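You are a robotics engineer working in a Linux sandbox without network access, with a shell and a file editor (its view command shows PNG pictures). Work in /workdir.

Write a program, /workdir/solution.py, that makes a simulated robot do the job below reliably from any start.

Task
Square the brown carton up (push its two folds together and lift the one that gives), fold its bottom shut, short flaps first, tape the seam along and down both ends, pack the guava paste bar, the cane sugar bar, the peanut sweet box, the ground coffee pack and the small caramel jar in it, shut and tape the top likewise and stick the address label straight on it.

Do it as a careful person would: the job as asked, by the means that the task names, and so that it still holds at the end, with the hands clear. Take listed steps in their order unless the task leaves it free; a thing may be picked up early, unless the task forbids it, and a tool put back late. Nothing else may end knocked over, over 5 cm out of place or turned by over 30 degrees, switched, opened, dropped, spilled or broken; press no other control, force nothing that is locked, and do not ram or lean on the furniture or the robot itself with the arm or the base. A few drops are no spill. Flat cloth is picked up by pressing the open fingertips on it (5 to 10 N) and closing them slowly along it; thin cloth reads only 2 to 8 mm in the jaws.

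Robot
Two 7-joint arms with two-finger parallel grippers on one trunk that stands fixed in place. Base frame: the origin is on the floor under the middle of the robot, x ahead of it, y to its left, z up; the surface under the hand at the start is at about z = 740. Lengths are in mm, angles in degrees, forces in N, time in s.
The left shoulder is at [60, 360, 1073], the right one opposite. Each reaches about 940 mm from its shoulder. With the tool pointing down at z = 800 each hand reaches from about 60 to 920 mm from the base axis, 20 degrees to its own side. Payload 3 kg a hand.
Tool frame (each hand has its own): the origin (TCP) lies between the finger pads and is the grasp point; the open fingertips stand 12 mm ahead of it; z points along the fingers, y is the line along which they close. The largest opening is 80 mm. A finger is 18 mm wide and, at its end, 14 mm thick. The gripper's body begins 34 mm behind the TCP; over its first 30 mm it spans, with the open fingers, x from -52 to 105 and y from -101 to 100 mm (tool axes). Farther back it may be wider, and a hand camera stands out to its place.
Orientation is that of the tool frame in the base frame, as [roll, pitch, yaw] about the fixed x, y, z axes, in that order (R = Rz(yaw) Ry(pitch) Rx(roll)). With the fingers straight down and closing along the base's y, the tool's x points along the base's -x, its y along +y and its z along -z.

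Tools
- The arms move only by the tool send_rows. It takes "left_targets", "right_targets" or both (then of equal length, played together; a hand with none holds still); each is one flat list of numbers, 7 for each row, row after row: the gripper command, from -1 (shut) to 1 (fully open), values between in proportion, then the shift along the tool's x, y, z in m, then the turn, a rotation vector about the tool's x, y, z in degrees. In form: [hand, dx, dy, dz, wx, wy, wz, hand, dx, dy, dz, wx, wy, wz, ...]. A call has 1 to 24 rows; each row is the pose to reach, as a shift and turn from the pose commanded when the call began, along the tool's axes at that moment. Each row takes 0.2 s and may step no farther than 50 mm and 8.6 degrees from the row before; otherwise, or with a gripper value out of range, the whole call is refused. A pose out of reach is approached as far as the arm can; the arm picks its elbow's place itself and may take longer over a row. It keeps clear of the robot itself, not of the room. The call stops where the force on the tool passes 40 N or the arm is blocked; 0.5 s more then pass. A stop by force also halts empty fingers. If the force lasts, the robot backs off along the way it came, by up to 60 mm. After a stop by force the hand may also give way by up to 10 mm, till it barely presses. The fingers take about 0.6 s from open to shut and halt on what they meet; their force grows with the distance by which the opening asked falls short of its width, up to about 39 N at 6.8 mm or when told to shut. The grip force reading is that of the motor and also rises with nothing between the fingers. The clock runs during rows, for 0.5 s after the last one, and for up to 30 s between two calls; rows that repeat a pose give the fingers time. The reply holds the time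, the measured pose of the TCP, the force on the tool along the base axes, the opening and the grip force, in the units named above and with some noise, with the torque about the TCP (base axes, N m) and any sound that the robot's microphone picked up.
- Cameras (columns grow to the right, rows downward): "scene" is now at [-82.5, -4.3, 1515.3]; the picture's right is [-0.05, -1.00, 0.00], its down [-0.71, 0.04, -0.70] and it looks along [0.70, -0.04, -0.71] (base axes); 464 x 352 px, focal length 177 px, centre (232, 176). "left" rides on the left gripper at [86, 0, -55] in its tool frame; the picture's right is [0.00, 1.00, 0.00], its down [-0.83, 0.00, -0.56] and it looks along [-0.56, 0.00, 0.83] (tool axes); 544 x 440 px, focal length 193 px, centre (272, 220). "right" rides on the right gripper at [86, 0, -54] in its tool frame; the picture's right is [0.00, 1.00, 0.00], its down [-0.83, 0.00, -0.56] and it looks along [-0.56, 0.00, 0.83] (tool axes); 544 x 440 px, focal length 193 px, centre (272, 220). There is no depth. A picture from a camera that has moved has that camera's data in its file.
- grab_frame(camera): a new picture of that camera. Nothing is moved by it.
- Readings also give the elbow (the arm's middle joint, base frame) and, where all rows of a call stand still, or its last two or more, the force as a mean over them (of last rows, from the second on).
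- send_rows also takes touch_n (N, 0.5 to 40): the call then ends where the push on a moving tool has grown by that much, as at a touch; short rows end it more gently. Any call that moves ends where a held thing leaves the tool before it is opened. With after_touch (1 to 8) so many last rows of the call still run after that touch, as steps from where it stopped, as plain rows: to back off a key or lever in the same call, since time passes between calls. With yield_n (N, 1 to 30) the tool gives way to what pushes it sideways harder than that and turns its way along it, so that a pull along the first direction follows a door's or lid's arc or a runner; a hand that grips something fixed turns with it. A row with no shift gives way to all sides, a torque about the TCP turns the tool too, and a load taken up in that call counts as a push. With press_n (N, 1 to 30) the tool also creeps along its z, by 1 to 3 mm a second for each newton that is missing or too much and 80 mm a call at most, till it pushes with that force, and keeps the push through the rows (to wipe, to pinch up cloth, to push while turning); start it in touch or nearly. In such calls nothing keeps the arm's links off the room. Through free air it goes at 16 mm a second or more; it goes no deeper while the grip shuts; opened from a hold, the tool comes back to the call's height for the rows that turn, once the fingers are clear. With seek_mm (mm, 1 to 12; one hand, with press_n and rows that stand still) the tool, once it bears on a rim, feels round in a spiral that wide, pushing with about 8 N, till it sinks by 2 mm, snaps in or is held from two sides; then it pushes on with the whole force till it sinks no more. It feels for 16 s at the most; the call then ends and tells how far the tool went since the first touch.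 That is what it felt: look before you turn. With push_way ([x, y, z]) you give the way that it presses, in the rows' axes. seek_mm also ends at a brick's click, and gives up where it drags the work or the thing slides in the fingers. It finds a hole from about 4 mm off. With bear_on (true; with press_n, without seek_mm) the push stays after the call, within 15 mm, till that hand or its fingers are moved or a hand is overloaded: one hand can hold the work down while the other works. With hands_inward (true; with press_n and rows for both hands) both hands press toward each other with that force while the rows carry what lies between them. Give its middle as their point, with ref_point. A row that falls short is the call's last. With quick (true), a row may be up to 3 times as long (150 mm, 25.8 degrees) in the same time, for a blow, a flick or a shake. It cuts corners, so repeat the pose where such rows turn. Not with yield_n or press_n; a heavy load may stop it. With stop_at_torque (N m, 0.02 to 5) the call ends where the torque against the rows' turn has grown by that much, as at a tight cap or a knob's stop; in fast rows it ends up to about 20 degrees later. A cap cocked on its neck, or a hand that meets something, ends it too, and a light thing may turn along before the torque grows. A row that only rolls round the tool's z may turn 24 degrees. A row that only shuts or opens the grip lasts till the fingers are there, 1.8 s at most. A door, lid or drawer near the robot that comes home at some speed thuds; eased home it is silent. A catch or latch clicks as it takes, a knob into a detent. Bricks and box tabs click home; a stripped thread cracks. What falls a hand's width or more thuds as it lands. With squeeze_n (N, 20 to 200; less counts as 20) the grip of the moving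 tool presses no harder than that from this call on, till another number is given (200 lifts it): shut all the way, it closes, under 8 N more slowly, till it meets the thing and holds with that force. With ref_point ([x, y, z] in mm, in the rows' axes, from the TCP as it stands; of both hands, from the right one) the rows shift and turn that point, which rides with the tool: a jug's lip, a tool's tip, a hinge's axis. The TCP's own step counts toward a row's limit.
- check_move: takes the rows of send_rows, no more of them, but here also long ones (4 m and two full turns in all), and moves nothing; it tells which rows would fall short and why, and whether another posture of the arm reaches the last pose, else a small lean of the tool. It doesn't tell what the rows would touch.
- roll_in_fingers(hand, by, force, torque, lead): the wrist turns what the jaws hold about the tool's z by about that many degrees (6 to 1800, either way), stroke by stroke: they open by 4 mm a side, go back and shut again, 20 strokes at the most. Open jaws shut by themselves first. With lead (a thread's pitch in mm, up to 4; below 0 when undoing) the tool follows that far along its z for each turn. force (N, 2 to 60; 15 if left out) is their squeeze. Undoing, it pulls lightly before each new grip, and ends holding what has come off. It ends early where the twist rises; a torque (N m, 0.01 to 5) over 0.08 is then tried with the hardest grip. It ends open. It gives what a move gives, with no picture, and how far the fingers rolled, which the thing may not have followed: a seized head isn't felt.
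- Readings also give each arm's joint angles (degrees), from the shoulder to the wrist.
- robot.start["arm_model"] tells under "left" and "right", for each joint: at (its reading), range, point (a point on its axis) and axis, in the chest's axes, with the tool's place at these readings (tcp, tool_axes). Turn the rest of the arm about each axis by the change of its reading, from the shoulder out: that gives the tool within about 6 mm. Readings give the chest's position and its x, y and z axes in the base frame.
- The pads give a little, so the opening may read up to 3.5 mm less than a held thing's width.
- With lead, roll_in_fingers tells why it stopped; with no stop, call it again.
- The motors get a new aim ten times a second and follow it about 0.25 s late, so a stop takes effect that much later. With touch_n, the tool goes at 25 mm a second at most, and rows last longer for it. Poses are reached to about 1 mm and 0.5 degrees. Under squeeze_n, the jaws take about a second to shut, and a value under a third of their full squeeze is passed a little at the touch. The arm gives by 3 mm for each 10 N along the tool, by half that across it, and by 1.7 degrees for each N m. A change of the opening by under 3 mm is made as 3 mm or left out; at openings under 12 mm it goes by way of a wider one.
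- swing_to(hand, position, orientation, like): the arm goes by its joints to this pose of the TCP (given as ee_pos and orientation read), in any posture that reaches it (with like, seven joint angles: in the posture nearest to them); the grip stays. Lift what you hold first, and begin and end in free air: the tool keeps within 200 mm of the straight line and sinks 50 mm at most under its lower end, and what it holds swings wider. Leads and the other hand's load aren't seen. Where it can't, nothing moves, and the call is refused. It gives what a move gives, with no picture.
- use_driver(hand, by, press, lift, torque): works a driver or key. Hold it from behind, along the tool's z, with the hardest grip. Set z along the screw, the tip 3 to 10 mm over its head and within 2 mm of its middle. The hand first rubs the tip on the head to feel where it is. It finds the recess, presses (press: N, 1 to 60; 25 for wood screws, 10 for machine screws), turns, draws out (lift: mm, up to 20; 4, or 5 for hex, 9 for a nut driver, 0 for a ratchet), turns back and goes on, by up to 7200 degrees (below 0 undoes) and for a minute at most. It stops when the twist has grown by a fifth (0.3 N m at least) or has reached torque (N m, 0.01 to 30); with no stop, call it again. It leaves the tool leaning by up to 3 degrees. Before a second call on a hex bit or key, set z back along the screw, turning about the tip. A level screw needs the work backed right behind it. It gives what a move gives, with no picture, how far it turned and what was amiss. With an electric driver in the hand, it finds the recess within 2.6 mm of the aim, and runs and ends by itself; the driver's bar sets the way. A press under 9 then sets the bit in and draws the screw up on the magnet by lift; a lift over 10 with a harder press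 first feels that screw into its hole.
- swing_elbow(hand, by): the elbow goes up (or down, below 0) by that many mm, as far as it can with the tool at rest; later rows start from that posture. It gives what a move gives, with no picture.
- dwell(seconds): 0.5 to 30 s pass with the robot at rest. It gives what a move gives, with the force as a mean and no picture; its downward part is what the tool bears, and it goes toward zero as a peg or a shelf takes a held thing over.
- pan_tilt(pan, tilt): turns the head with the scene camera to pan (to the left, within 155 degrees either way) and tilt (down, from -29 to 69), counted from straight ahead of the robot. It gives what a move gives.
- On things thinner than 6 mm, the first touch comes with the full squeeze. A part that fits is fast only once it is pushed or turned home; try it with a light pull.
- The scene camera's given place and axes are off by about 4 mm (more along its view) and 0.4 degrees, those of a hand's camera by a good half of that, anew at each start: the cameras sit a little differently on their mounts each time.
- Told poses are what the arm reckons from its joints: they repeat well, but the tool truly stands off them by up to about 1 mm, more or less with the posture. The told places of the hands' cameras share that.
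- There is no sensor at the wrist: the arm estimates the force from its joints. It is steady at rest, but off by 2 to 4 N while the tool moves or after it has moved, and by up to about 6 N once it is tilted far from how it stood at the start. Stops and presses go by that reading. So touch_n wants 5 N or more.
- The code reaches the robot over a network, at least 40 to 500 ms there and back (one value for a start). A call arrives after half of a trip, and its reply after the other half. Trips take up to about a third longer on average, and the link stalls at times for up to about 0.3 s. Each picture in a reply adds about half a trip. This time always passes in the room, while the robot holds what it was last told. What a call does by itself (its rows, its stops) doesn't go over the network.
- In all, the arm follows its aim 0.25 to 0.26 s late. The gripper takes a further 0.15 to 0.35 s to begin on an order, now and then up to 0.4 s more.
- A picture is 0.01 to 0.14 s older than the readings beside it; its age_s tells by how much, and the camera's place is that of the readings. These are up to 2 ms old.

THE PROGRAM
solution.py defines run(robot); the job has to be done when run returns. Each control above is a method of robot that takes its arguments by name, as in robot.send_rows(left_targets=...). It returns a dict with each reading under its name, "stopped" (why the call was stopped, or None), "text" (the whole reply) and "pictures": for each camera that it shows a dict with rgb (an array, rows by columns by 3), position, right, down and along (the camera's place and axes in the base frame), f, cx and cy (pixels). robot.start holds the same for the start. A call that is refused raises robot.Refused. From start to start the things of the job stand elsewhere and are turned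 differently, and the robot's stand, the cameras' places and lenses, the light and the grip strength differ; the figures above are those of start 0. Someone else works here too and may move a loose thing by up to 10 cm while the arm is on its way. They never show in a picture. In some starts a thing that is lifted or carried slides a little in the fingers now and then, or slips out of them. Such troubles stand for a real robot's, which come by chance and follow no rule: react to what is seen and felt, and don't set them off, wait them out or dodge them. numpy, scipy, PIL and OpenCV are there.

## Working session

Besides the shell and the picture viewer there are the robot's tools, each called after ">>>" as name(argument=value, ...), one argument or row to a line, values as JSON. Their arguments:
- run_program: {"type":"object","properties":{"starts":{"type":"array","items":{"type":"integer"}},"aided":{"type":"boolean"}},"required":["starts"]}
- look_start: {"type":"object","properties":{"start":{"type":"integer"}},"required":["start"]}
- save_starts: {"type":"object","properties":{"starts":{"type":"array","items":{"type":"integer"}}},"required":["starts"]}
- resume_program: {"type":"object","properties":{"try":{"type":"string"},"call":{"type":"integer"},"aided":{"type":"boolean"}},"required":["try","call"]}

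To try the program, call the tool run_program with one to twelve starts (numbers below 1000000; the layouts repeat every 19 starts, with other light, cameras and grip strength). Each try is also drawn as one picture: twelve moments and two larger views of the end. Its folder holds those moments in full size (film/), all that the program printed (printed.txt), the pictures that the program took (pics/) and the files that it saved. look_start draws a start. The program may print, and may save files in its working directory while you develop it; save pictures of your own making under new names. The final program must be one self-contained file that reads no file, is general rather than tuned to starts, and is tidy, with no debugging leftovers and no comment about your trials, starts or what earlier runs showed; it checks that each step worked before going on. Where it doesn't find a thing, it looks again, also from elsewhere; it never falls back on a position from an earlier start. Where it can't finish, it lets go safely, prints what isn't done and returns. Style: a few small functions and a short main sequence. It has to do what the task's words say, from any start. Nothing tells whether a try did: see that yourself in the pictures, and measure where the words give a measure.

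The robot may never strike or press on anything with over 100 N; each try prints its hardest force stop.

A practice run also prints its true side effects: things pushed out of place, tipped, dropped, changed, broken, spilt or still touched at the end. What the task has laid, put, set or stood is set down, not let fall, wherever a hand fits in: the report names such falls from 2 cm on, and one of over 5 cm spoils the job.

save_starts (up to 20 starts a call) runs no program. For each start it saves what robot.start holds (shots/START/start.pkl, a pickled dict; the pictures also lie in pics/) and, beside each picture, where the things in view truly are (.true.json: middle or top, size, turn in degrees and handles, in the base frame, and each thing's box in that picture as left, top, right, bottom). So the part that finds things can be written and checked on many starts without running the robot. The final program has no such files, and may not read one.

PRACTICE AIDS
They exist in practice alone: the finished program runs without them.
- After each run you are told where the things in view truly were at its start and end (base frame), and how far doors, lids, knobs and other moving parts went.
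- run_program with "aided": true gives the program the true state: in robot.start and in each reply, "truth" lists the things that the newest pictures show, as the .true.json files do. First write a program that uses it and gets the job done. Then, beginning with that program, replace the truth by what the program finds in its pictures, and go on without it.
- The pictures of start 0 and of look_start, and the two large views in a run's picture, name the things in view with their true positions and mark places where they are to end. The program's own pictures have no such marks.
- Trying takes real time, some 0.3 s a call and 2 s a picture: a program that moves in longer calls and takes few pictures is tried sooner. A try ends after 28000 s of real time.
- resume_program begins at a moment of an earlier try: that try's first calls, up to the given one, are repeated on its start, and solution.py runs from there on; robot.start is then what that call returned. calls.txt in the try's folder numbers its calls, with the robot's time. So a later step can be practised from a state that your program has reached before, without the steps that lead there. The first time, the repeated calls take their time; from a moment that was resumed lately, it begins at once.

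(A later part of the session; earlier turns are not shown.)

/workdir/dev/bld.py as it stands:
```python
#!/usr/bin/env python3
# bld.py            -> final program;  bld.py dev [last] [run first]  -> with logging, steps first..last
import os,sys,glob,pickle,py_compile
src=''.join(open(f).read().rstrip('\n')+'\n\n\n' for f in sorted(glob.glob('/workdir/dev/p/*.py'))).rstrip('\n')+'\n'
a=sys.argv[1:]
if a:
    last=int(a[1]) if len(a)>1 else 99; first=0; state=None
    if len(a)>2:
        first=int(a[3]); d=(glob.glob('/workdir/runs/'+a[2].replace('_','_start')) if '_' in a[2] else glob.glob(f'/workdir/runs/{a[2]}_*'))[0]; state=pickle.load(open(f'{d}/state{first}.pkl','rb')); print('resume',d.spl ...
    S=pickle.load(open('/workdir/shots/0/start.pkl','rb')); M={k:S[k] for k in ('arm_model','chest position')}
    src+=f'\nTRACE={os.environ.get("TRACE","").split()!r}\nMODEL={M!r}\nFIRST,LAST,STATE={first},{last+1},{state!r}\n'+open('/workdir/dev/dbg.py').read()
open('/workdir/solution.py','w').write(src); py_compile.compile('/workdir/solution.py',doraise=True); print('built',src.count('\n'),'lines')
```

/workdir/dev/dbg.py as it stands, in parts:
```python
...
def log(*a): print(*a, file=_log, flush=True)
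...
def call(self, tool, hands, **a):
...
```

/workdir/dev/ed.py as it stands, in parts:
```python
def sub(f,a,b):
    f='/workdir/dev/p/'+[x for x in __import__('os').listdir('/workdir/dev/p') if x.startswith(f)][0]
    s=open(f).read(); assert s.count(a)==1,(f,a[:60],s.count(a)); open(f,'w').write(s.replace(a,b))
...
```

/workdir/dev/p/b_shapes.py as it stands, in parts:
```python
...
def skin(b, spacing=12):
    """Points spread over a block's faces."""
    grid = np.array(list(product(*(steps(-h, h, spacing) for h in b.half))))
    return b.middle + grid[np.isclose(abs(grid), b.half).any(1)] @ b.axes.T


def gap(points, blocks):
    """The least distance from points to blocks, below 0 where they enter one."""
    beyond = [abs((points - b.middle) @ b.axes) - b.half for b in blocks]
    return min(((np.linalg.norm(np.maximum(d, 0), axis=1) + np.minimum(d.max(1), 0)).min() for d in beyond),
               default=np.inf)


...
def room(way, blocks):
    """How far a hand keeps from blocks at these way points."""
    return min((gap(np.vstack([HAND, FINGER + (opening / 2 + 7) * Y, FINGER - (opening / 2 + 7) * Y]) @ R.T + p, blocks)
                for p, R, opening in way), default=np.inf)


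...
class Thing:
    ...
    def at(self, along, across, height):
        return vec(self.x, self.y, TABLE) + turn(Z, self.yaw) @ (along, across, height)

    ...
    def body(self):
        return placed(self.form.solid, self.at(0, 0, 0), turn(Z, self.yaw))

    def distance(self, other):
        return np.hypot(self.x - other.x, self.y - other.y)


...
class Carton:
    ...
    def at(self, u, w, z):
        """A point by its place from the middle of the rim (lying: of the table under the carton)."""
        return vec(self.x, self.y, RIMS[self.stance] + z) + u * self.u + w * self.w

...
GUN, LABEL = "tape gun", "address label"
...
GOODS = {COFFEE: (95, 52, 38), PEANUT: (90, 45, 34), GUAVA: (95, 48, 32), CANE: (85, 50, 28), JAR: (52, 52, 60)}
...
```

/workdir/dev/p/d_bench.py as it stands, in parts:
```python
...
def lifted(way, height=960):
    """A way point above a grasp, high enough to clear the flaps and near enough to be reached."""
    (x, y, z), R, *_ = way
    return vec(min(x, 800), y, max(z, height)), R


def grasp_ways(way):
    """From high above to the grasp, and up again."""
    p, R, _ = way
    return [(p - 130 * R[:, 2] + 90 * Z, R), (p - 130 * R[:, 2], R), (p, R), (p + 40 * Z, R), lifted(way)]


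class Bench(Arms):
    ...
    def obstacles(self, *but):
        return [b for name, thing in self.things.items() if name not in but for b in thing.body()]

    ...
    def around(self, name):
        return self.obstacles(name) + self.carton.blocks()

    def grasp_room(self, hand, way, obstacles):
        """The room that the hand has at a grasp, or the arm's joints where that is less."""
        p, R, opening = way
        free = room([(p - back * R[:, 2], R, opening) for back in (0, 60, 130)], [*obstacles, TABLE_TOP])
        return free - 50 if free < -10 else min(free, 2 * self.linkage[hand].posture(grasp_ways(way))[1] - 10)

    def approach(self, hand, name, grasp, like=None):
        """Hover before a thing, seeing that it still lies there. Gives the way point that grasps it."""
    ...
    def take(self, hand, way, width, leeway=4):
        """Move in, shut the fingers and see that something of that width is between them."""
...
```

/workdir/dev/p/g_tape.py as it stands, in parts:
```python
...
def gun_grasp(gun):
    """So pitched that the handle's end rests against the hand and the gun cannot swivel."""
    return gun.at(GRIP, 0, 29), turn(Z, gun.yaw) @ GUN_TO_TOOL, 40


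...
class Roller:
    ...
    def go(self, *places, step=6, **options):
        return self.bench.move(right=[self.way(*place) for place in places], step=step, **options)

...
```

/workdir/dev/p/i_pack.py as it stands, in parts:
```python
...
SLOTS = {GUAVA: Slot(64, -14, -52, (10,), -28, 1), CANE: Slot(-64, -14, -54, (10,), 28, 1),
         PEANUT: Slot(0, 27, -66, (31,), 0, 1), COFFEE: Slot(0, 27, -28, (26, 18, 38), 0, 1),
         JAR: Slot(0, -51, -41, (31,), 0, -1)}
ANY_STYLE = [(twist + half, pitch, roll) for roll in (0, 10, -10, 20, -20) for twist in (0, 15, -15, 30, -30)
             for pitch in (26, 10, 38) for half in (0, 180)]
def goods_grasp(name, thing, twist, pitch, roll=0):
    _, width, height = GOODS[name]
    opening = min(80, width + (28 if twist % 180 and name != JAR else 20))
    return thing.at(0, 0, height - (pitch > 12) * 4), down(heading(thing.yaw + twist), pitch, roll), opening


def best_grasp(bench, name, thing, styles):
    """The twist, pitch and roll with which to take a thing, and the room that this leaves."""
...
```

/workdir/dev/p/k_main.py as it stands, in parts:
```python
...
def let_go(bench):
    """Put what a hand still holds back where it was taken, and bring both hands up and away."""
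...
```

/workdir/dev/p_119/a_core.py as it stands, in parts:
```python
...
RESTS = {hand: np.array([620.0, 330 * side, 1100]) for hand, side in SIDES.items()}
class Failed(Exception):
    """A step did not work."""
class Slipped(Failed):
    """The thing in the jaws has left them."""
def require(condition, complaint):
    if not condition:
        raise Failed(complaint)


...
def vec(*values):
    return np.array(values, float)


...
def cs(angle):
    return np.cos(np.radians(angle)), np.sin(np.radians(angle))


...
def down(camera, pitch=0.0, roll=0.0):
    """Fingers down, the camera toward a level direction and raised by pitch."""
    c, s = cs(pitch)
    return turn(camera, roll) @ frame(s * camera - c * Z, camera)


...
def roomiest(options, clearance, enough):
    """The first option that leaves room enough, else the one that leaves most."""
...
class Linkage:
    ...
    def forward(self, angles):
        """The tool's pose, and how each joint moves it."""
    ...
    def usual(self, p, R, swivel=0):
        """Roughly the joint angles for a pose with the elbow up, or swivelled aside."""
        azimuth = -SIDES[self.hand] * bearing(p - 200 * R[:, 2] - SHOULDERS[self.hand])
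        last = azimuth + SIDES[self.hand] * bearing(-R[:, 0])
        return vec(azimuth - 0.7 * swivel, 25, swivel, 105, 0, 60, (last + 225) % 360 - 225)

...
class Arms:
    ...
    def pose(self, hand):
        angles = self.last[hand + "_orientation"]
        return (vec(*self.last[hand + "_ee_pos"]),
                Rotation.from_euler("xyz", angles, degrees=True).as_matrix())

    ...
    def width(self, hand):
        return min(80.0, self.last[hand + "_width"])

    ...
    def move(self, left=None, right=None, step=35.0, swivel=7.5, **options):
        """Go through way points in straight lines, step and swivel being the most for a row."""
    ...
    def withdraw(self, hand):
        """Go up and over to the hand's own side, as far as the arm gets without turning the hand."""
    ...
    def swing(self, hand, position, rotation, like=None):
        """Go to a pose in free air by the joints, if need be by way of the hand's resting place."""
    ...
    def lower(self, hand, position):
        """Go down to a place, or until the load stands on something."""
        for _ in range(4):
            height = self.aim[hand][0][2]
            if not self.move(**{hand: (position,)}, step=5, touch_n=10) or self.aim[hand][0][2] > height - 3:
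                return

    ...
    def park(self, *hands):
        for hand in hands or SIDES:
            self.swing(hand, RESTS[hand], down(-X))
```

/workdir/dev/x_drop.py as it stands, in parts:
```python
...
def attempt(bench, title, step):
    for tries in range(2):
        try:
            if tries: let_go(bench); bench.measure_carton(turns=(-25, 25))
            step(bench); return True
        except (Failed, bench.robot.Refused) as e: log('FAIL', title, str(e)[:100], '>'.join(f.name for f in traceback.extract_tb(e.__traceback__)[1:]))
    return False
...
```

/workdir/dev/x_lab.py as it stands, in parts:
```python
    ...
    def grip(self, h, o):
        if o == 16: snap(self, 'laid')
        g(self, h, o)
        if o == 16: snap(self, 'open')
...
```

```bash
cd /workdir/dev; cp -r p p_128; cat ed.py; cat > e1.py <<'EOF'
from ed import sub,fn
sub('a_','''                return angles, np.minimum(angles - self.low, self.high - angles).min()
''','''                return angles, min(*(angles - self.low), *(self.high - angles), 8 + abs(angles[5]))
''')
sub('a_','''        """Joint angles near the given ones that give a pose, and how far they keep from their ends."""''','''        """Joint angles near the given ones that give a pose, and how far they keep from their ends and a straight wrist."""''')
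sub('a_','''        def go(p, R, posture=None):
            posture = self.linkage[hand].usual(p, R) if posture is None else vec(*posture)
            self.call("swing_to", [hand], hand=hand, position=p.tolist(), like=posture.tolist(),
                      orientation=Rotation.from_matrix(R).as_euler("xyz", degrees=True).tolist())

        try:
            go(position, rotation, like)
        except self.robot.Refused:
            self.withdraw(hand)
            go(RESTS[hand], down(-X))
            go(position, rotation, like)
''','''        def go(p, R, posture):
            self.call("swing_to", [hand], hand=hand, position=p.tolist(), like=[*map(float, posture)],
                      orientation=Rotation.from_matrix(R).as_euler("xyz", degrees=True).tolist())

        linkage = self.linkage[hand]
        like = linkage.usual(position, rotation) if like is None else like
        try:
            go(position, rotation, like)
        except self.robot.Refused:
            self.withdraw(hand)
            now, rest = vec(*self.last[hand + "_joint angles"]), linkage.posture([(RESTS[hand], down(-X))])[0]
            for angles in np.linspace(now, rest, 2 + int(abs(now - rest).max() / 70))[1:]:
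                (x, y, z), R, _ = linkage.forward(angles)
                with suppress(self.robot.Refused):
                    go(vec(x, y, max(z, 1050)), R, angles)
            go(position, rotation, like)
''')
sub('d_','''        return free - 50 if free < -10 else min(free, 2 * self.linkage[hand].posture(grasp_ways(way))[1] - 10)
''','''        if free < -10:
            return free - 50
        margin = self.linkage[hand].posture(grasp_ways(way))[1] - 5
        return min(free, 2 * margin, ease * margin)
''')
sub('d_','def grasp_room(self, hand, way, obstacles):\n        """The room that the hand has at a grasp, or the arm\'s joints where that is less."""','def grasp_room(self, hand, way, obstacles, ease=2.0):\n        """The room that the hand has at a grasp, or the arm\'s joints (at ease mm a degree) where that is less."""')
sub('d_','''        require(abs(self.width(hand) + 1 - width) < leeway, "the fingers have missed")
''','''        if abs(self.width(hand) + 1 - width) > leeway:
            self.grip(hand, opening)
            raise Failed("the fingers have missed")
''')
EOF
python3 e1.py; grep -n "FAIL\|STEP 1[0-9]\|STEP [0-9] " ../runs/121_start115/log.txt | cut -c1-200 | head -40
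```

```text
def sub(f,a,b):
    f='/workdir/dev/p/'+[x for x in __import__('os').listdir('/workdir/dev/p') if x.startswith(f)][0]
    s=open(f).read(); assert s.count(a)==1,(f,a[:60],s.count(a)); open(f,'w').write(s.replace(a,b))
def fn(f,name,new):
    "replace top-level def/class"
    import re
    f='/workdir/dev/p/'+[x for x in __import__('os').listdir('/workdir/dev/p') if x.startswith(f)][0]
    s=open(f).read(); m=re.search(r'^(def|class) '+name+r'\b.*?(?=^\S|\Z)',s,re.S|re.M); assert m,name
    open(f,'w').write(s[:m.start()]+(new.strip('\n')+'\n\n\n' if new else '')+s[m.end():])
1:STEP 0 find the things n=0 t=0
16:STEP 1 make room n=8 t=10
17:STEP 2 square the carton up n=8 t=10
51:STEP 3 stand it bottom up n=44 t=90
65:STEP 4 spread the long bottom flaps n=58 t=132
73:STEP 5 fold the short bottom flaps n=66 t=153
86:STEP 6 fold the long bottom flaps n=79 t=180
104:STEP 7 tape the bottom n=97 t=228
162:STEP 8 turn the carton over n=153 t=372
186:STEP 9 set it straight n=177 t=426
197:STEP 10 spread the long top flaps n=188 t=448
205:STEP 11 spread the short top flaps n=196 t=467
213:STEP 12 pack the guava paste bar n=204 t=486
234:STEP 13 pack the cane sugar bar n=224 t=528
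255:STEP 14 pack the peanut sweet box n=244 t=568
276:STEP 15 pack the ground coffee pack n=264 t=607
292:FAIL 15 pack the ground coffee pack Slipped it slipped out of the fingers @ pack>swing>go>call>call
306:STEP 15 pack the ground coffee pack n=294 t=661
327:STEP 16 pack the small caramel jar n=314 t=704
348:FAIL 16 pack the small caramel jar Refused it found no way there; nothing moved @ pack>swing>go>call>call>f>call>_answer
```

```bash
cd /workdir/dev; cat > e2.py <<'EOF'
from ed import sub,fn
sub('i_','''        return bench.grasp_room("left", goods_grasp(name, thing, *style), bench.around(name))
''','''        return bench.grasp_room("left", goods_grasp(name, thing, *style), bench.around(name), ease=0.3)
''')
sub('i_','''    bench.take("left", bench.approach("left", name, lambda thing: goods_grasp(name, thing, *style)), GOODS[name][1])
''','''    way = bench.approach("left", name, lambda thing: goods_grasp(name, thing, *style))
    bench.take("left", way, GOODS[name][1], 4 + abs(style[2]) / 2)
''')
sub('i_','return [(twist, pitch) for pitch in SLOTS','return [(twist, pitch, 0) for pitch in SLOTS')
sub('i_','''        return min(free, *(best_grasp(bench, name, spot, [(0, pitch)])[1] for pitch in (style[1], SLOTS[name].pitches[0])))
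''','''        return min(free, *(3 * best_grasp(bench, name, spot, [(0, pitch)])[1] for pitch in (style[1], SLOTS[name].pitches[0])))
''')
sub('g_','''    return roomiest(sorted(options, key=gun.distance), clearance, 6)
''','''    return roomiest(sorted(options, key=gun.distance), clearance, 6)
''')
sub('g_','bench.move(right=lifted(bench.aim["right"], 1068))','bench.move(right=lifted(bench.aim["right"], 930))')
EOF
sed -n 327,349p ../runs/121_start115/log.txt | cut -c1-220; grep -n "take_gun\|tape_far_end" ../runs/121_start115/log.txt | head -12 | cut -c1-200; grep -n "put_gun_down" ../runs/121_start116/log.txt | cut -c1-200 | head -12
```

```text
STEP 16 pack the small caramel jar n=314 t=704
  315 t706 measure_carton>swing l[600 196 1189] F[-1 -2 -1] w61.9 q[14 -3 -4 107 23 73 -86]
  316 t707 measure_carton>swing r[600 -245 1190] F[2 2 -1] w50.2 q[4 -4 1 108 23 76 -91]
FIT 317 card 0.99 upright 628 -25 -45.1 c91 flaps [-52 -50 -56 -46] | true in [626 -23 748] yaw 135.0 bw [687 39 792] bbf=90 btf=-55 fbf=90 ftf=-45 lbf=90 ltf=-50 lw=90 rbf=90 rtf=-50
  319 t712 lookouts>swing l[620 330 1099] F[-1 0 0] w61.9 q[9 1 -6 113 0 66 3]
FIT 320 small ca 0.70 584 510 0 | err 3.5 -3.5 -0.0 tilt 0
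FIT 320 small ca 0.70 584 510 0 | err 3.5 -3.5 -0.0 tilt 0
FIT 320 small ca 0.50 520 -720 0 | err -61.0 -1233.0 -0.0 tilt 0
  321 t717 approach>swing l[521 487 997] F[0 0 -1] w61.9 q[5 -13 -27 156 -40 6 -144]
  322 t719 approach>approach l[522 486 908] F[-2 0 1] w71.8
FIT 323 small ca 0.84 581 514 0 | err -0.2 0.5 -0.0 tilt 0
FELT room small  223
  324 t722 lift_goods>take l[560 507 830] F[-1 1 -2] w71.8
  325 t725 lift_goods>take l[580 514 796] F[-1 0 -1] w71.8
  326 t727 take>grip l[581 513 796] F[-1 1 -1] w50.9
  327 t729 pack>lift_goods l[582 514 836] F[-1 0 -3] w50.9
  328 t731 pack l[581 514 959] F[-1 0 -2] w50.9
  329 t731 pack>swing l[581 514 959] F[-1 0 -2] w50.9 q[29 22 -58 119 -129 -25 -44]
  330 t735 swing>withdraw l[547 504 1064] F[0 0 -3] w50.9 left hand out of reach, approached as far as the arm can: row 7 (row 7: joint 5, 6 at its end (1 is at the shoulder); short by 17.0 mm and 0.0 degrees)
  331 t736 swing>withdraw l[557 477 1069] F[-2 -1 -3] w50.9 left hand out of reach, approached as far as the arm can: row 2 (row 2: joint 5, 6 at its end (1 is at the shoulder); short by 10.0 mm and 1.0 degrees)
  332 t736 pack>swing l[557 477 1069] F[-2 -1 -3] w50.9 q[63 11 -82 114 -164 -33 -6] left hand out of reach, approached as far as the arm can: row 2 (row 2: joint 5, 6 at its end (1 is at the shoulder); short by 10.0 mm 
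FAIL 16 pack the small caramel jar Refused it found no way there; nothing moved @ pack>swing>go>call>call>f>call>_answer
    bbf=90 btf=-55 fbf=90 ftf=-45 lbf=90 ltf=-50 lw=90 rbf=90 rtf=-50
115:  107 t253 tape_shut>take_gun r[760 -318 799] F[-1 0 -4] w21.8
116:  108 t255 tape_shut>take_gun r[760 -319 1067] F[-1 3 -3] w21.8
117:  109 t260 tape_shut>tape_far_end r[780 -284 1130] F[2 5 -4] w21.8
118:  110 t263 tape_far_end>swing r[864 -269 1050] F[2 5 -4] w21.8 q[-40 61 59 75 37 46 -41]
119:  111 t266 tape_far_end>hold_down l[564 24 1003] F[0 1 2] w79.9
120:  112 t268 tape_far_end>hold_down l[566 24 951] F[0 -1 10] w79.7
122:  114 t273 tape_shut>tape_far_end r[858 -263 946] F[2 3 -5] w21.8
125:  116 t278 tape_shut>tape_far_end r[836 -242 968] F[4 4 -2] w21.8 heard: rip
126:  117 t282 tape_shut>tape_far_end r[782 -188 1106] F[2 4 -5] w21.8
127:  118 t285 tape_far_end>elbow r[781 -188 1106] F[3 4 -5] w21.8 q[-56 83 90 102 -58 25 0]
128:  119 t288 tape_shut>tape_far_end r[746 -153 1128] F[2 4 -4] w21.8
129:  120 t290 tape_far_end>elbow r[746 -153 1128] F[1 4 -3] w21.8 q[-56 85 94 108 -85 28 13]
198:  190 t418 tape_shut>put_gun_down r[682 -413 800] F[2 0 0] w21.6
199:  191 t420 tape_shut>put_gun_down r[682 -413 796] F[-1 0 4] w22.0 stopped in row 6 (right hand): the force on the tool passed its limit at 47 N (the readings are from after the stop); the commande
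200:FAIL 7 tape the bottom Failed stopped in row 6 (right hand): the force on the tool passed its limit at 47 N (the readings are from after the stop); the commanded pose is now the measured one @ tap
266:  255 t573 tape_shut>put_gun_down r[680 -414 800] F[1 -2 -5] w22.0
267:  256 t575 tape_shut>put_gun_down r[681 -414 770] F[0 0 -4] w22.0
268:  257 t577 put_gun_down>grip r[681 -414 770] F[1 0 0] w39.8
269:  258 t580 tape_shut>put_gun_down r[679 -414 999] F[0 -2 -1] w39.8
547:  530 t1136 tape_shut>put_gun_down r[680 -414 796] F[2 -1 -4] w22.0
548:  531 t1138 tape_shut>put_gun_down r[679 -415 769] F[0 0 -3] w22.0
549:  532 t1140 put_gun_down>grip r[680 -415 768] F[0 1 0] w39.8
550:  533 t1143 tape_shut>put_gun_down r[679 -415 998] F[1 -2 0] w39.8
```

```bash
cd /workdir/dev; cat > e2.py <<'EOF'
from ed import sub,fn
sub('i_','''        return bench.grasp_room("left", goods_grasp(name, thing, *style), bench.around(name))
''','''        return bench.grasp_room("left", goods_grasp(name, thing, *style), bench.around(name), ease=0.3)
''')
sub('i_','''    bench.take("left", bench.approach("left", name, lambda thing: goods_grasp(name, thing, *style)), GOODS[name][1])
''','''    way = bench.approach("left", name, lambda thing: goods_grasp(name, thing, *style))
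    bench.take("left", way, GOODS[name][1], 4 + abs(style[2]) / 2)
''')
sub('i_','return [(twist, pitch) for pitch in SLOTS','return [(twist, pitch, 0) for pitch in SLOTS')
sub('i_','''        return min(free, *(best_grasp(bench, name, spot, [(0, pitch)])[1] for pitch in (style[1], SLOTS[name].pitches[0])))
''','''        return min(free, *(bench.grasp_room("left", goods_grasp(name, spot, 0, pitch), bench.around(name), ease=1)
                           for pitch in (style[1], SLOTS[name].pitches[0])))
''')
sub('i_','''    if free < 0 and others and neighbours_too:
''','''    if others and neighbours_too and room([goods_grasp(name, thing, *style)], bench.obstacles(name)) < 0:
''')
sub('i_','style, free = best_grasp(bench, name, thing, ANY_STYLE)','style, _ = best_grasp(bench, name, thing, ANY_STYLE)')
sub('g_','''                   gap(np.vstack([skin(b, 30) for b in option.body()]), obstacles) + 6)

    return roomiest(sorted(options, key=gun.distance), clearance, 6)
''','''                   gap(np.vstack([skin(b, 30) for b in option.body()]), obstacles) + 12)

    return roomiest(sorted(options, key=gun.distance), clearance, 12)
''')
sub('g_','''    style = roomiest(styles, clearance, 4)
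    if room(''','''    style = roomiest(styles, clearance, 9)
    if room(''')
sub('g_','''        style = roomiest(styles, clearance, 4)
    hold_gun''','''        style = roomiest(styles, clearance, 9)
    hold_gun''')
sub('g_','gun_grasp(gun), bench.around(GUN)) < 5:','gun_grasp(gun), bench.around(GUN)) < 7:')
sub('g_','bench.move(right=lifted(bench.aim["right"], 1068))','bench.move(right=lifted(bench.aim["right"], 930))')
sub('g_','vec(780, carton.y - 260, 1130)','vec(780, carton.y - 260, 1085)')
sub('g_','''    bench.move(right=[(vec(*p[:2], bench.carton.at(0, 0, 70)[2]), R), (p + 30 * Z,)])
    bench.move(right=(p - Z,), step=6)
''','''    bench.move(right=[(vec(*p[:2], bench.carton.at(0, 0, 70)[2]), R), (p + 40 * Z,)])
    bench.lower("right", p - Z)
    require(bench.pose("right")[0][2] < p[2] + 12, "the gun does not get down to the table")
''')
sub('g_','''    except Slipped:
        let_go(bench)
        attempt(bench, "pick the gun up", partial(return_gun, goal=stand))
''','''    except Failed:
        let_go(bench)
        attempt(bench, "put the gun down", partial(return_gun, goal=stand))
''')
sub('g_','''    if bench.fallen or goal.distance(gun) > 15 or cs(goal.yaw - gun.yaw)[0] < 0.96:
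''','''    if bench.fallen or max(np.linalg.norm(goal.at(along, 0, 0) - gun.at(along, 0, 0)) for along in (0, 130)) > 30:
''')
EOF
python3 e2.py; grep -n "Slipped" p/*.py; cat xp.py; cat x_drop.py | head -40
```

```text
p/a_core.py:28:class Slipped(Failed):
p/a_core.py:177:            raise Slipped("it slipped out of the fingers")
#!/usr/bin/env python3
# xp.py NNN_start step file.py : dev build whose only step is experiment(bench) from file.py, with that step's saved state
import subprocess,sys
subprocess.run(['./bld.py','dev',sys.argv[2],sys.argv[1],sys.argv[2]],check=True)
open('/workdir/solution.py','a').write('\n'+open(sys.argv[3]).read()+'\ndef run(robot):\n    experiment(Bench(robot))\n')
def tell(bench, tag):
    bench.robot.dwell(seconds=1); _truth.pop('red tape gun', None)
    for c in ('scene', 'right'): _note(bench.robot.grab_frame(camera=c))
    t = _truth.get('red tape gun'); log('GUN', tag, t and (t['centre'], t['yaw'], t.get('tilt'), t.get('handles')))
def experiment(bench):
    import random
    for k, where in enumerate(WHERE):
        def step(bench):
            lay_out_for_taping(bench)
            bench.swing("left", bench.carton.at(-70, 150, 170), down(-bench.carton.u, -10))
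            take_gun(bench)
            roller = Roller(bench); carton = bench.carton
            p, R, _ = roller.way(175, -46, 60)
            p0, R0, _ = bench.aim['right']; p1, R1 = vec(780, carton.y - 260, 1130), roller.way(0, 0, 0)[1]
            f = min(where, 1)
            bench.move(right=(p0 + f * (p1 - p0), R0 @ Rotation.from_rotvec(f * Rotation.from_matrix(R0.T @ R1).as_rotvec()).as_matrix()))
            if where > 1:
                f = min(where - 1, 1)
                bench.swing("right", p1 + f * (vec(*p[:2], 1050) - p1), roller.way(0, 0, 60 * f)[1], [5 + carton.yaw, 62, 55, 70, 35, 45, -35] if f > .7 else bench.last['right_joint angles'])
            if where > 2: roller.go((175, -46, 60), step=20)
            log('DROP', where, _i(bench.aim['right'][0]))
            bench.grip('right', 60); bench.fallen = True
            let_go(bench); tell(bench, where); bench.measure_carton()
        if not attempt(bench, 'drop', step): return
        if not attempt(bench, 'back', return_gun): return
        tell(bench, 'back')
_attempt = attempt
def attempt(bench, title, step):
    for tries in range(2):
        try:
            if tries: let_go(bench); bench.measure_carton(turns=(-25, 25))
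            step(bench); return True
        except (Failed, bench.robot.Refused) as e: log('FAIL', title, str(e)[:100], '>'.join(f.name for f in traceback.extract_tb(e.__traceback__)[1:]))
    return False
WHERE = [1.5, 2, 1, 0.5, 1.75, 3, 1.25, 0.75]
```

```bash
cd /workdir/dev; cat > e3.py <<'EOF'
from ed import sub,fn
sub('a_','''class Slipped(Failed):
    """The thing in the jaws has left them."""


''','')
sub('a_','raise Slipped(','raise Failed(')
EOF
python3 e3.py; cat > x_sw.py <<'EOF'
def experiment(bench):
    bench.swing("left", vec(640, 255, 1000), down(Y, 31))
    bench.park("left")
EOF
./xp.py 121_start115 16 x_sw.py
```

```text
Traceback (most recent call last):
  File "/workdir/dev/./bld.py", line 9, in <module>
    first=int(a[3]); d=(glob.glob('/workdir/runs/'+a[2].replace('_','_start')) if '_' in a[2] else glob.glob(f'/workdir/runs/{a[2]}_*'))[0]; state=pickle.load(open(f'{d}/state{first}.pkl','rb')); print('resume',d.split('/')[-1],'call',state[0])
                       ~~~~~~~~~~~~~~~~~~~~~~~~~~~~~~~~~~~~~~~~~~~~~~~~~~~~~~~~~~~~~~~~~~~~~~~~~~~~~~~~~~~~~~~~~~~~~~~~~~~~~~~~~~~~~~~~~^^^
IndexError: list index out of range
Traceback (most recent call last):
  File "/workdir/dev/./xp.py", line 4, in <module>
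    subprocess.run(['./bld.py','dev',sys.argv[2],sys.argv[1],sys.argv[2]],check=True)
    ~~~~~~~~~~~~~~^^^^^^^^^^^^^^^^^^^^^^^^^^^^^^^^^^^^^^^^^^^^^^^^^^^^^^^^^^^^^^^^^^^
subprocess.CalledProcessError: Command '['./bld.py', 'dev', '16', '121_start115', '16']' returned non-zero exit status 1.
```

>>> resume_program(
  try="121_start115",
  call=328,
  aided=true,
)

```text
start 115: the program crashed; ended at 737 s after 4 calls; force stops 0; side effects: gift caramel is still touched; picture: runs/129_start115/film.png
truly, at the start (base frame, mm): brown carton middle [677.0, 43.0, 742.0], turned -84.0 degrees; guava paste bar middle [700.0, 299.0, 756.0], turned 13.0 degrees; brown carton inside top [632.0, 38.0, 828.0], turned -84.0 degrees; cane sugar bar middle [581.0, 307.0, 754.0], turned 30.0 degrees; peanut sweet box middle [703.0, 540.0, 757.0], turned 98.0 degrees; ground coffee pack middle [857.0, 242.0, 759.0], turned 94.0 degrees; small caramel jar middle [581.0, 513.0, 770.0], turned -90.0 degrees; address label middle [728.0, -510.0, 815.0], turned -105.0 degrees; brown carton back bottom flap middle [600.0, -136.0, 752.0], turned to 0.0 degrees (shut 90.0, open 0.0); brown carton front bottom flap middle [583.0, 33.0, 742.0], turned to 0.0 degrees (shut 90.0, open 0.0); brown carton left bottom flap middle [584.0, 69.0, 749.0], turned to 0.0 degrees (shut 90.0, open 0.0); brown carton back wall middle [694.0, -127.0, 752.0], turned to 178.0 degrees (shut 90.0, open 0.0); brown carton left wall middle [673.0, 77.0, 749.0], turned to 2.0 degrees (shut 90.0, open 0.0); brown carton back top flap middle [787.0, -117.0, 752.0], turned to 0.0 degrees (shut 90.0, open 0.0); brown carton front top flap middle [770.0, 52.0, 742.0], turned to 0.0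 degrees (shut 90.0, open 0.0); brown carton left top flap middle [763.0, 86.0, 749.0], turned to 0.0 degrees (shut 90.0, open 0.0)
truly, at the end (base frame, mm): brown carton middle [565.0, -85.0, 792.0], turned 135.0 degrees; guava paste bar middle [679.0, -95.0, 763.0], turned 44.0 degrees; brown carton inside top [626.0, -23.0, 748.0], turned 135.0 degrees; cane sugar bar middle [561.0, 23.0, 761.0], turned 45.0 degrees; peanut sweet box middle [646.0, -4.0, 761.0], turned -135.0 degrees; ground coffee pack middle [647.0, -4.0, 797.0], turned -135.0 degrees; small caramel jar middle [558.0, 478.0, 1043.0], turned -90.0 degrees; address label middle [728.0, -510.0, 815.0], turned -105.0 degrees; brown carton front top flap middle [544.0, -107.0, 874.0], turned to -44.7 degrees (shut 90.0, open 0.0); brown carton left top flap middle [736.0, -132.0, 867.0], turned to -50.0 degrees (shut 90.0, open 0.0); brown carton left wall middle [713.0, -109.0, 792.0], turned to 89.8 degrees (shut 90.0, open 0.0); brown carton right top flap middle [516.0, 86.0, 867.0], turned to -50.4 degrees (shut 90.0, open 0.0)
truly, parts that move: brown carton back bottom flap turns from 90 (shut) to 0 (open) degrees: 0 at the start, -88.8 to 90.3 on the way, 90 at the end; brown carton front bottom flap turns from 90 (shut) to 0 (open) degrees: 0 at the start, -109.3 to 90.3 on the way, 90 at the end; brown carton left bottom flap turns from 90 (shut) to 0 (open) degrees: 0 at the start, 0 to 127.8 on the way, 89.8 at the end; brown carton back wall turns from 90 (shut) to 0 (open) degrees: 178 at the start, 45 to 178 on the way, 90.2 at the end; brown carton left wall turns from 90 (shut) to 0 (open) degrees: 2 at the start, 2 to 135 on the way, 89.8 at the end; brown carton back top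 flap turns from 90 (shut) to 0 (open) degrees: 0 at the start, -109.1 to 2.6 on the way, -54.9 at the end; brown carton front top flap turns from 90 (shut) to 0 (open) degrees: 0 at the start, -89 to 1.9 on the way, -44.7 at the end; brown carton left top flap turns from 90 (shut) to 0 (open) degrees: 0 at the start, -99.5 to 0 on the way, -50 at the end
tion.py", line 168, in call
    self.last = getattr(self.robot, tool)(**arguments)
                ~~~~~~~~~~~~~~~~~~~~~~~~~^^^^^^^^^^^^^
  File "solution.py", line 1626, in f
    _n[0] += 1; return getattr(robot, name)(**a)
                       ~~~~~~~~~~~~~~~~~~~~^^^^^
           ~~~~~~~~~~~~^^
Refused: it found no way there; nothing moved

During handling of the above exception, another exception occurred:

Traceback (most recent call last):
  File "solution.py", line 1680, in run
    experiment(Bench(robot))
    ~~~~~~~~~~^^^^^^^^^^^^^^
  File "solution.py", line 1677, in experiment
    place_label(bench); snap(bench, 'end')
    ~~~~~~~~~~~^^^^^^^
  File "solution.py", line 1464, in place_label
    aside = take_label(bench)
  File "solution.py", line 1421, in take_label
    bench.park("left")
    ~~~~~~~~~~^^^^^^^^
  File "solution.py", line 288, in park
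    self.swing(hand, RESTS[hand], down(-X))
    ~~~~~~~~~~^^^^^^^^^^^^^^^^^^^^^^^^^^^^^
  File "solution.py", line 261, in swing
    go(RESTS[hand], down(-X))
    ~~^^^^^^^^^^^^^^^^^^^^^^^
  File "solution.py", line 254, in go
    self.call("swing_to", [hand], hand=hand, position=p.tolist(), like=posture.tolist(),
    ~~~~~~~~~^^^^^^^^^^^^^^^^^^^^^^^^^^^^^^^^^^^^^^^^^^^^^^^^^^^^^^^^^^^^^^^^^^^^^^^^^^^
  File "solution.py", line 1572, in call
    try: return _call(self, tool, hands, **a)
                ~~~~~^^^^^^^^^^^^^^^^^^^^^^^^
  File "solution.py", line 168, in call
    self.last = getattr(self.robot, tool)(**arguments)
                ~~~~~~~~~~~~~~~~~~~~~~~~~^^^^^^^^^^^^^
  File "solution.py", line 1626, in f
    _n[0] += 1; return getattr(robot, name)(**a)
                       ~~~~~~~~~~~~~~~~~~~~^^^^^
Refused: it found no way there; nothing moved
```

```bash
cd /workdir/dev; sed -i "s/a\[2\].replace('_','_start')/a[2].replace('_start','_').replace('_','_start')/" bld.py; ./xp.py 121_115 16 x_sw.py
```

```text
resume 121_start115 call 314
built 1664 lines
```

>>> resume_program(
  try="121_start115",
  call=328,
  aided=true,
)

```text
start 115: the program ran to its end; ended at 750 s after 8 calls; force stops 0; side effects: gift caramel is still touched; picture: runs/130_start115/film.png
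truly, at the start (base frame, mm): brown carton middle [677.0, 43.0, 742.0], turned -84.0 degrees; guava paste bar middle [700.0, 299.0, 756.0], turned 13.0 degrees; brown carton inside top [632.0, 38.0, 828.0], turned -84.0 degrees; cane sugar bar middle [581.0, 307.0, 754.0], turned 30.0 degrees; peanut sweet box middle [703.0, 540.0, 757.0], turned 98.0 degrees; ground coffee pack middle [857.0, 242.0, 759.0], turned 94.0 degrees; small caramel jar middle [581.0, 513.0, 770.0], turned -90.0 degrees; address label middle [728.0, -510.0, 815.0], turned -105.0 degrees; brown carton back bottom flap middle [600.0, -136.0, 752.0], turned to 0.0 degrees (shut 90.0, open 0.0); brown carton front bottom flap middle [583.0, 33.0, 742.0], turned to 0.0 degrees (shut 90.0, open 0.0); brown carton left bottom flap middle [584.0, 69.0, 749.0], turned to 0.0 degrees (shut 90.0, open 0.0); brown carton back wall middle [694.0, -127.0, 752.0], turned to 178.0 degrees (shut 90.0, open 0.0); brown carton left wall middle [673.0, 77.0, 749.0], turned to 2.0 degrees (shut 90.0, open 0.0); brown carton back top flap middle [787.0, -117.0, 752.0], turned to 0.0 degrees (shut 90.0, open 0.0); brown carton front top flap middle [770.0, 52.0, 742.0], turned to 0.0 degrees (shut 90.0, open 0.0); brown carton left top flap middle [763.0, 86.0, 749.0], turned to 0.0 degrees (shut 90.0, open 0.0)
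truly, at the end (base frame, mm): brown carton middle [565.0, -85.0, 792.0], turned 135.0 degrees; guava paste bar middle [679.0, -95.0, 763.0], turned 44.0 degrees; brown carton inside top [626.0, -23.0, 748.0], turned 135.0 degrees; cane sugar bar middle [561.0, 23.0, 761.0], turned 45.0 degrees; peanut sweet box middle [646.0, -4.0, 761.0], turned -135.0 degrees; ground coffee pack middle [647.0, -4.0, 797.0], turned -135.0 degrees; small caramel jar middle [633.0, 331.0, 1076.0], turned 70.0 degrees; address label middle [728.0, -510.0, 815.0], turned -105.0 degrees; brown carton front top flap middle [544.0, -107.0, 874.0], turned to -44.7 degrees (shut 90.0, open 0.0); brown carton right top flap middle [516.0, 86.0, 867.0], turned to -50.4 degrees (shut 90.0, open 0.0); brown carton back top flap middle [712.0, 64.0, 868.0], turned to -54.9 degrees (shut 90.0, open 0.0); brown carton left top flap middle [736.0, -132.0, 867.0], turned to -50.0 degrees (shut 90.0, open 0.0); brown carton right wall middle [540.0, 63.0, 792.0], turned to 89.8 degrees (shut 90.0, open 0.0); brown carton back wall middle [687.0, 39.0, 792.0], turned to 90.2 degrees (shut 90.0, open 0.0); brown carton left wall middle [713.0, -109.0, 792.0], turned to 89.8 degrees (shut 90.0, open 0.0)
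truly, parts that move: brown carton back bottom flap turns from 90 (shut) to 0 (open) degrees: 0 at the start, 0 to 90 on the way, 90 at the end; brown carton front bottom flap turns from 90 (shut) to 0 (open) degrees: 0 at the start, 0 to 0 on the way, 0 at the end; brown carton left bottom flap turns from 90 (shut) to 0 (open) degrees: 0 at the start, 0 to 0 on the way, 0 at the end; brown carton back wall turns from 90 (shut) to 0 (open) degrees: 178 at the start, 90.2 to 178 on the way, 90.2 at the end; brown carton left wall turns from 90 (shut) to 0 (open) degrees: 2 at the start, 2 to 89.8 on the way, 89.8 at the end; brown carton back top flap turns from 90 (shut) to 0 (open) degrees: 0 at the start, -54.9 to 0 on the way, -54.9 at the end; brown carton front top flap turns from 90 (shut) to 0 (open) degrees: 0 at the start, -44.7 to 0 on the way, -44.7 at the end; brown carton left top flap turns from 90 (shut) to 0 (open) degrees: 0 at the start, -50 to 0 on the way, -50 at the end
```

```bash
cd /workdir/dev; cut -c1-230 ../runs/130_start115/log.txt
```

```text
  315 t731 experiment>swing l[581 514 959] F[-1 0 -2] w50.9 q[29 22 -58 119 -129 -25 -44]
  316 t734 swing>withdraw l[547 504 1064] F[0 0 -4] w50.9 left hand out of reach, approached as far as the arm can: row 7 (row 7: joint 5, 6 at its end (1 is at the shoulder); short by 17.0 mm and 0.0 degrees)
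  317 t735 swing>withdraw l[557 478 1068] F[-2 1 -3] w50.9 left hand out of reach, approached as far as the arm can: row 2 (row 2: joint 5, 6 at its end (1 is at the shoulder); short by 9.0 mm and 1.0 degrees)
  318 t739 experiment>swing l[717 403 1140] F[-1 -1 -4] w50.9 q[43 8 -55 114 -108 0 -5]
  319 t742 experiment>swing l[725 439 1161] F[0 2 -3] w50.9 q[24 4 -29 113 -54 33 -1]
  320 t745 experiment>swing l[620 330 1100] F[-1 1 -2] w50.9 q[8 1 -5 113 0 66 3]
  321 t748 experiment>swing l[640 255 1000] F[-2 1 -1] w50.9 q[30 17 -12 108 -28 68 -58]
  322 t750 park>swing l[620 330 1100] F[-2 0 -2] w50.9 q[7 1 -4 113 0 66 3]
```

```bash
cd /workdir/dev; ./bld.py dev; cp -r p p_131; nproc; cat > sm.sh <<'EOF'
#!/bin/bash
# sm.sh RUN : failure summary of a sweep
for d in /workdir/runs/$1_start*; do echo "== $(basename $d) last: $(grep '^STEP' $d/log.txt | tail -1) | $(head -c 200 $d/printed.txt | tr '\n' ' ')"; grep "^FAIL" $d/log.txt | sed -E 's/\(the readings[^@]*//; s/>move>.*//; s/>go>.*//; s/Failed //; s/stopped in row//; s/the force on the tool passed its limit at//' | cut -c1-170 | uniq -c; done
EOF
chmod +x sm.sh
```

```text
built 1664 lines
2
```

>>> run_program(
  starts=[120,121,122,123,124,125,126,127,128,129,130,131],
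  aided=true,
)

```text
start 120: the program ran to its end; ended at 1089 s after 521 calls; force stops 0; side effects: none; picture: runs/131_start120/film.png
truly, at the start (base frame, mm): brown carton middle [676.0, 15.0, 742.0], turned -80.0 degrees; guava paste bar middle [622.0, 216.0, 756.0], turned 133.0 degrees; brown carton inside top [632.0, 7.0, 828.0], turned -80.0 degrees; cane sugar bar middle [860.0, 263.0, 754.0], turned -134.0 degrees; peanut sweet box middle [738.0, 280.0, 757.0], turned -119.0 degrees; ground coffee pack middle [865.0, 412.0, 759.0], turned 116.0 degrees; small caramel jar middle [680.0, 434.0, 770.0], turned -130.0 degrees; address label middle [674.0, -577.0, 815.0], turned -70.0 degrees; brown carton back bottom flap middle [614.0, -169.0, 752.0], turned to 0.0 degrees (shut 90.0, open 0.0); brown carton back wall middle [707.0, -152.0, 752.0], turned to 178.0 degrees (shut 90.0, open 0.0); brown carton back top flap middle [799.0, -135.0, 752.0], turned to 0.0 degrees (shut 90.0, open 0.0); brown carton front bottom flap middle [583.0, -2.0, 742.0], turned to 0.0 degrees (shut 90.0, open 0.0); brown carton left bottom flap middle [581.0, 33.0, 749.0], turned to 0.0 degrees (shut 90.0, open 0.0); brown carton left wall middle [669.0, 50.0, 749.0], turned to 2.0 degrees (shut 90.0, open 0.0); red tape gun middle [739.0, -374.0, 769.0], turned 0.0 degrees; brown carton front top flap middle [768.0, 32.0, 742.0], turned to 0.0 degrees (shut 90.0, open 0.0)
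truly, at the end (base frame, mm): brown carton middle [578.0, -96.0, 792.0], turned 137.0 degrees; address label middle [614.0, -66.0, 845.0], turned -133.0 degrees; red tape gun middle [738.0, -363.0, 769.0], turned -14.0 degrees; brown carton left top flap middle [694.0, -87.0, 839.0], turned to 89.9 degrees (shut 90.0, open 0.0); brown carton front top flap middle [607.0, -65.0, 843.0], turned to 90.2 degrees (shut 90.0, open 0.0); brown carton left wall middle [726.0, -116.0, 792.0], turned to 89.7 degrees (shut 90.0, open 0.0); brown carton right top flap middle [580.0, 21.0, 839.0], turned to 89.9 degrees (shut 90.0, open 0.0); label feeder middle [699.0, -568.0, 777.0], turned -70.0 degrees; brown carton back top flap middle [667.0, -1.0, 843.0], turned to 90.0 degrees (shut 90.0, open 0.0); brown carton right wall middle [548.0, 51.0, 792.0], turned to 89.7 degrees (shut 90.0, open 0.0); brown carton back wall middle [696.0, 31.0, 792.0], turned to 90.3 degrees (shut 90.0, open 0.0)
truly, parts that move: brown carton back bottom flap turns from 90 (shut) to 0 (open) degrees: 0 at the start, -91.7 to 90.3 on the way, 90 at the end; brown carton back wall turns from 90 (shut) to 0 (open) degrees: 178 at the start, 45 to 178 on the way, 90.3 at the end; brown carton back top flap turns from 90 (shut) to 0 (open) degrees: 0 at the start, -108.5 to 90.3 on the way, 90 at the end; brown carton front bottom flap turns from 90 (shut) to 0 (open) degrees: 0 at the start, -108.8 to 90.3 on the way, 90 at the end; brown carton left bottom flap turns from 90 (shut) to 0 (open) degrees: 0 at the start, 0 to 127.6 on the way, 89.7 at the end; brown carton left wall turns from 90 (shut) to 0 (open) degrees: 2 at the start, 2 to 135 on the way, 89.7 at the end; brown carton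 front top flap turns from 90 (shut) to 0 (open) degrees: 0 at the start, -89.8 to 90.3 on the way, 90.2 at the end; brown carton left top flap turns from 90 (shut) to 0 (open) degrees: 0 at the start, -99.8 to 124.5 on the way, 89.9 at the end

start 121: the program ran to its end; ended at 1098 s after 561 calls; force stops 1, the hardest at 40 N; side effects: none; picture: runs/131_start121/film.png
truly, at the start (base frame, mm): guava paste bar middle [609.0, 428.0, 756.0], turned 155.0 degrees; brown carton inside top [680.0, 166.0, 828.0], turned -99.0 degrees; cane sugar bar middle [720.0, 357.0, 754.0], turned -85.0 degrees; peanut sweet box middle [840.0, 366.0, 757.0], turned -103.0 degrees; ground coffee pack middle [904.0, 495.0, 759.0], turned -53.0 degrees; small caramel jar middle [737.0, 530.0, 770.0], turned -31.0 degrees; address label middle [705.0, -370.0, 815.0], turned -115.0 degrees; brown carton back wall middle [698.0, -9.0, 752.0], turned to 178.0 degrees (shut 90.0, open 0.0); brown carton back bottom flap middle [605.0, 5.0, 752.0], turned to 0.0 degrees (shut 90.0, open 0.0); brown carton back top flap middle [790.0, -23.0, 752.0], turned to 0.0 degrees (shut 90.0, open 0.0); red tape gun middle [751.0, -200.0, 769.0], turned -8.0 degrees; brown carton front bottom flap middle [631.0, 173.0, 742.0], turned to 0.0 degrees (shut 90.0, open 0.0); brown carton left wall middle [729.0, 194.0, 749.0], turned to 2.0 degrees (shut 90.0, open 0.0); brown carton left bottom flap middle [640.0, 207.0, 749.0], turned to 0.0 degrees (shut 90.0, open 0.0); brown carton front top flap middle [816.0, 144.0, 742.0], turned to 0.0 degrees (shut 90.0, open 0.0); brown carton left top flap middle [818.0, 180.0, 749.0], turned to 0.0 degrees (shut 90.0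, open 0.0)
truly, at the end (base frame, mm): brown carton middle [569.0, -4.0, 792.0], turned 141.0 degrees; address label middle [596.0, 39.0, 845.0], turned -129.0 degrees; brown carton right top flap middle [562.0, 116.0, 839.0], turned to 89.9 degrees (shut 90.0, open 0.0); brown carton back top flap middle [647.0, 101.0, 843.0], turned to 90.1 degrees (shut 90.0, open 0.0); label feeder middle [729.0, -381.0, 777.0], turned -115.0 degrees; brown carton back wall middle [675.0, 134.0, 792.0], turned to 92.1 degrees (shut 90.0, open 0.0); brown carton right wall middle [528.0, 143.0, 792.0], turned to 87.9 degrees (shut 90.0, open 0.0); red tape gun middle [751.0, -198.0, 769.0], turned -8.0 degrees; brown carton front top flap middle [596.0, 30.0, 843.0], turned to 90.1 degrees (shut 90.0, open 0.0); brown carton left top flap middle [682.0, 14.0, 839.0], turned to 89.9 degrees (shut 90.0, open 0.0)
truly, parts that move: brown carton back wall turns from 90 (shut) to 0 (open) degrees: 178 at the start, 45 to 178 on the way, 92.1 at the end; brown carton back bottom flap turns from 90 (shut) to 0 (open) degrees: 0 at the start, -89.5 to 90.3 on the way, 90 at the end; brown carton back top flap turns from 90 (shut) to 0 (open) degrees: 0 at the start, -108 to 90.3 on the way, 90.1 at the end; brown carton front bottom flap turns from 90 (shut) to 0 (open) degrees: 0 at the start, -108.6 to 90.3 on the way, 90 at the end; brown carton left wall turns from 90 (shut) to 0 (open) degrees: 2 at the start, 2 to 135 on the way, 87.9 at the end; brown carton left bottom flap turns from 90 (shut) to 0 (open) degrees: 0 at the start, 0 to 124.5 on the way, 89.7 at the end; brown carton front top flap turns from 90 (shut) to 0 (open) degrees: 0 at the start, -89.7 to 90.3 on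 the way, 90.1 at the end; brown carton left top flap turns from 90 (shut) to 0 (open) degrees: 0 at the start, -99.1 to 125.6 on the way, 89.9 at the end

start 122: the program ran to its end; ended at 1054 s after 535 calls; force stops 0; side effects: none; picture: runs/131_start122/film.png
truly, at the start (base frame, mm): brown carton middle [682.0, 75.0, 742.0], turned -75.0 degrees; guava paste bar middle [616.0, 301.0, 756.0], turned -99.0 degrees; brown carton inside top [639.0, 63.0, 828.0], turned -75.0 degrees; cane sugar bar middle [697.0, 403.0, 754.0], turned 104.0 degrees; peanut sweet box middle [918.0, 271.0, 757.0], turned 93.0 degrees; ground coffee pack middle [830.0, 305.0, 759.0], turned -80.0 degrees; small caramel jar middle [715.0, 301.0, 770.0], turned -162.0 degrees; address label middle [880.0, -528.0, 815.0], turned -54.0 degrees; brown carton back bottom flap middle [636.0, -114.0, 752.0], turned to 0.0 degrees (shut 90.0, open 0.0); brown carton front bottom flap middle [592.0, 50.0, 742.0], turned to 0.0 degrees (shut 90.0, open 0.0); brown carton back wall middle [727.0, -89.0, 752.0], turned to 178.0 degrees (shut 90.0, open 0.0); brown carton left bottom flap middle [586.0, 85.0, 749.0], turned to 0.0 degrees (shut 90.0, open 0.0); brown carton left wall middle [673.0, 109.0, 749.0], turned to 2.0 degrees (shut 90.0, open 0.0); brown carton back top flap middle [817.0, -65.0, 752.0], turned to 0.0 degrees (shut 90.0, open 0.0); brown carton front top flap middle [773.0, 99.0, 742.0], turned to 0.0 degrees (shut 90.0, open 0.0); brown carton left top flap middle [760.0, 132.0, 749.0], turned to 0.0 degrees (shut 90.0, open 0.0)
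truly, at the end (base frame, mm): brown carton middle [571.0, -88.0, 792.0], turned 140.0 degrees; address label middle [605.0, -52.0, 845.0], turned -130.0 degrees; brown carton left top flap middle [687.0, -72.0, 839.0], turned to 89.8 degrees (shut 90.0, open 0.0); brown carton front top flap middle [599.0, -55.0, 843.0], turned to 90.1 degrees (shut 90.0, open 0.0); red tape gun middle [807.0, -339.0, 769.0], turned -12.0 degrees; brown carton left wall middle [720.0, -100.0, 792.0], turned to 89.3 degrees (shut 90.0, open 0.0); brown carton right top flap middle [567.0, 29.0, 839.0], turned to 89.8 degrees (shut 90.0, open 0.0); brown carton back top flap middle [654.0, 13.0, 843.0], turned to 90.0 degrees (shut 90.0, open 0.0); brown carton right wall middle [533.0, 57.0, 792.0], turned to 89.3 degrees (shut 90.0, open 0.0); brown carton back wall middle [682.0, 46.0, 792.0], turned to 90.7 degrees (shut 90.0, open 0.0)
truly, parts that move: brown carton back bottom flap turns from 90 (shut) to 0 (open) degrees: 0 at the start, -89.9 to 90.3 on the way, 90 at the end; brown carton front bottom flap turns from 90 (shut) to 0 (open) degrees: 0 at the start, -108.5 to 90.3 on the way, 90 at the end; brown carton back wall turns from 90 (shut) to 0 (open) degrees: 178 at the start, 45 to 178 on the way, 90.7 at the end; brown carton left bottom flap turns from 90 (shut) to 0 (open) degrees: 0 at the start, 0 to 124.5 on the way, 89.7 at the end; brown carton left wall turns from 90 (shut) to 0 (open) degrees: 2 at the start, 2 to 135 on the way, 89.3 at the end; brown carton back top flap turns from 90 (shut) to 0 (open) degrees: 0 at the start, -108.5 to 90.3 on the way, 90 at the end; brown carton front top flap turns from 90 (shut) to 0 (open) degrees: 0 at the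 start, -89.6 to 90.3 on the way, 90.1 at the end; brown carton left top flap turns from 90 (shut) to 0 (open) degrees: 0 at the start, -98.9 to 127.7 on the way, 89.8 at the end

start 123: the program ran to its end; ended at 1206 s after 631 calls; force stops 2, the hardest at 40 N; side effects: none; picture: runs/131_start123/film.png
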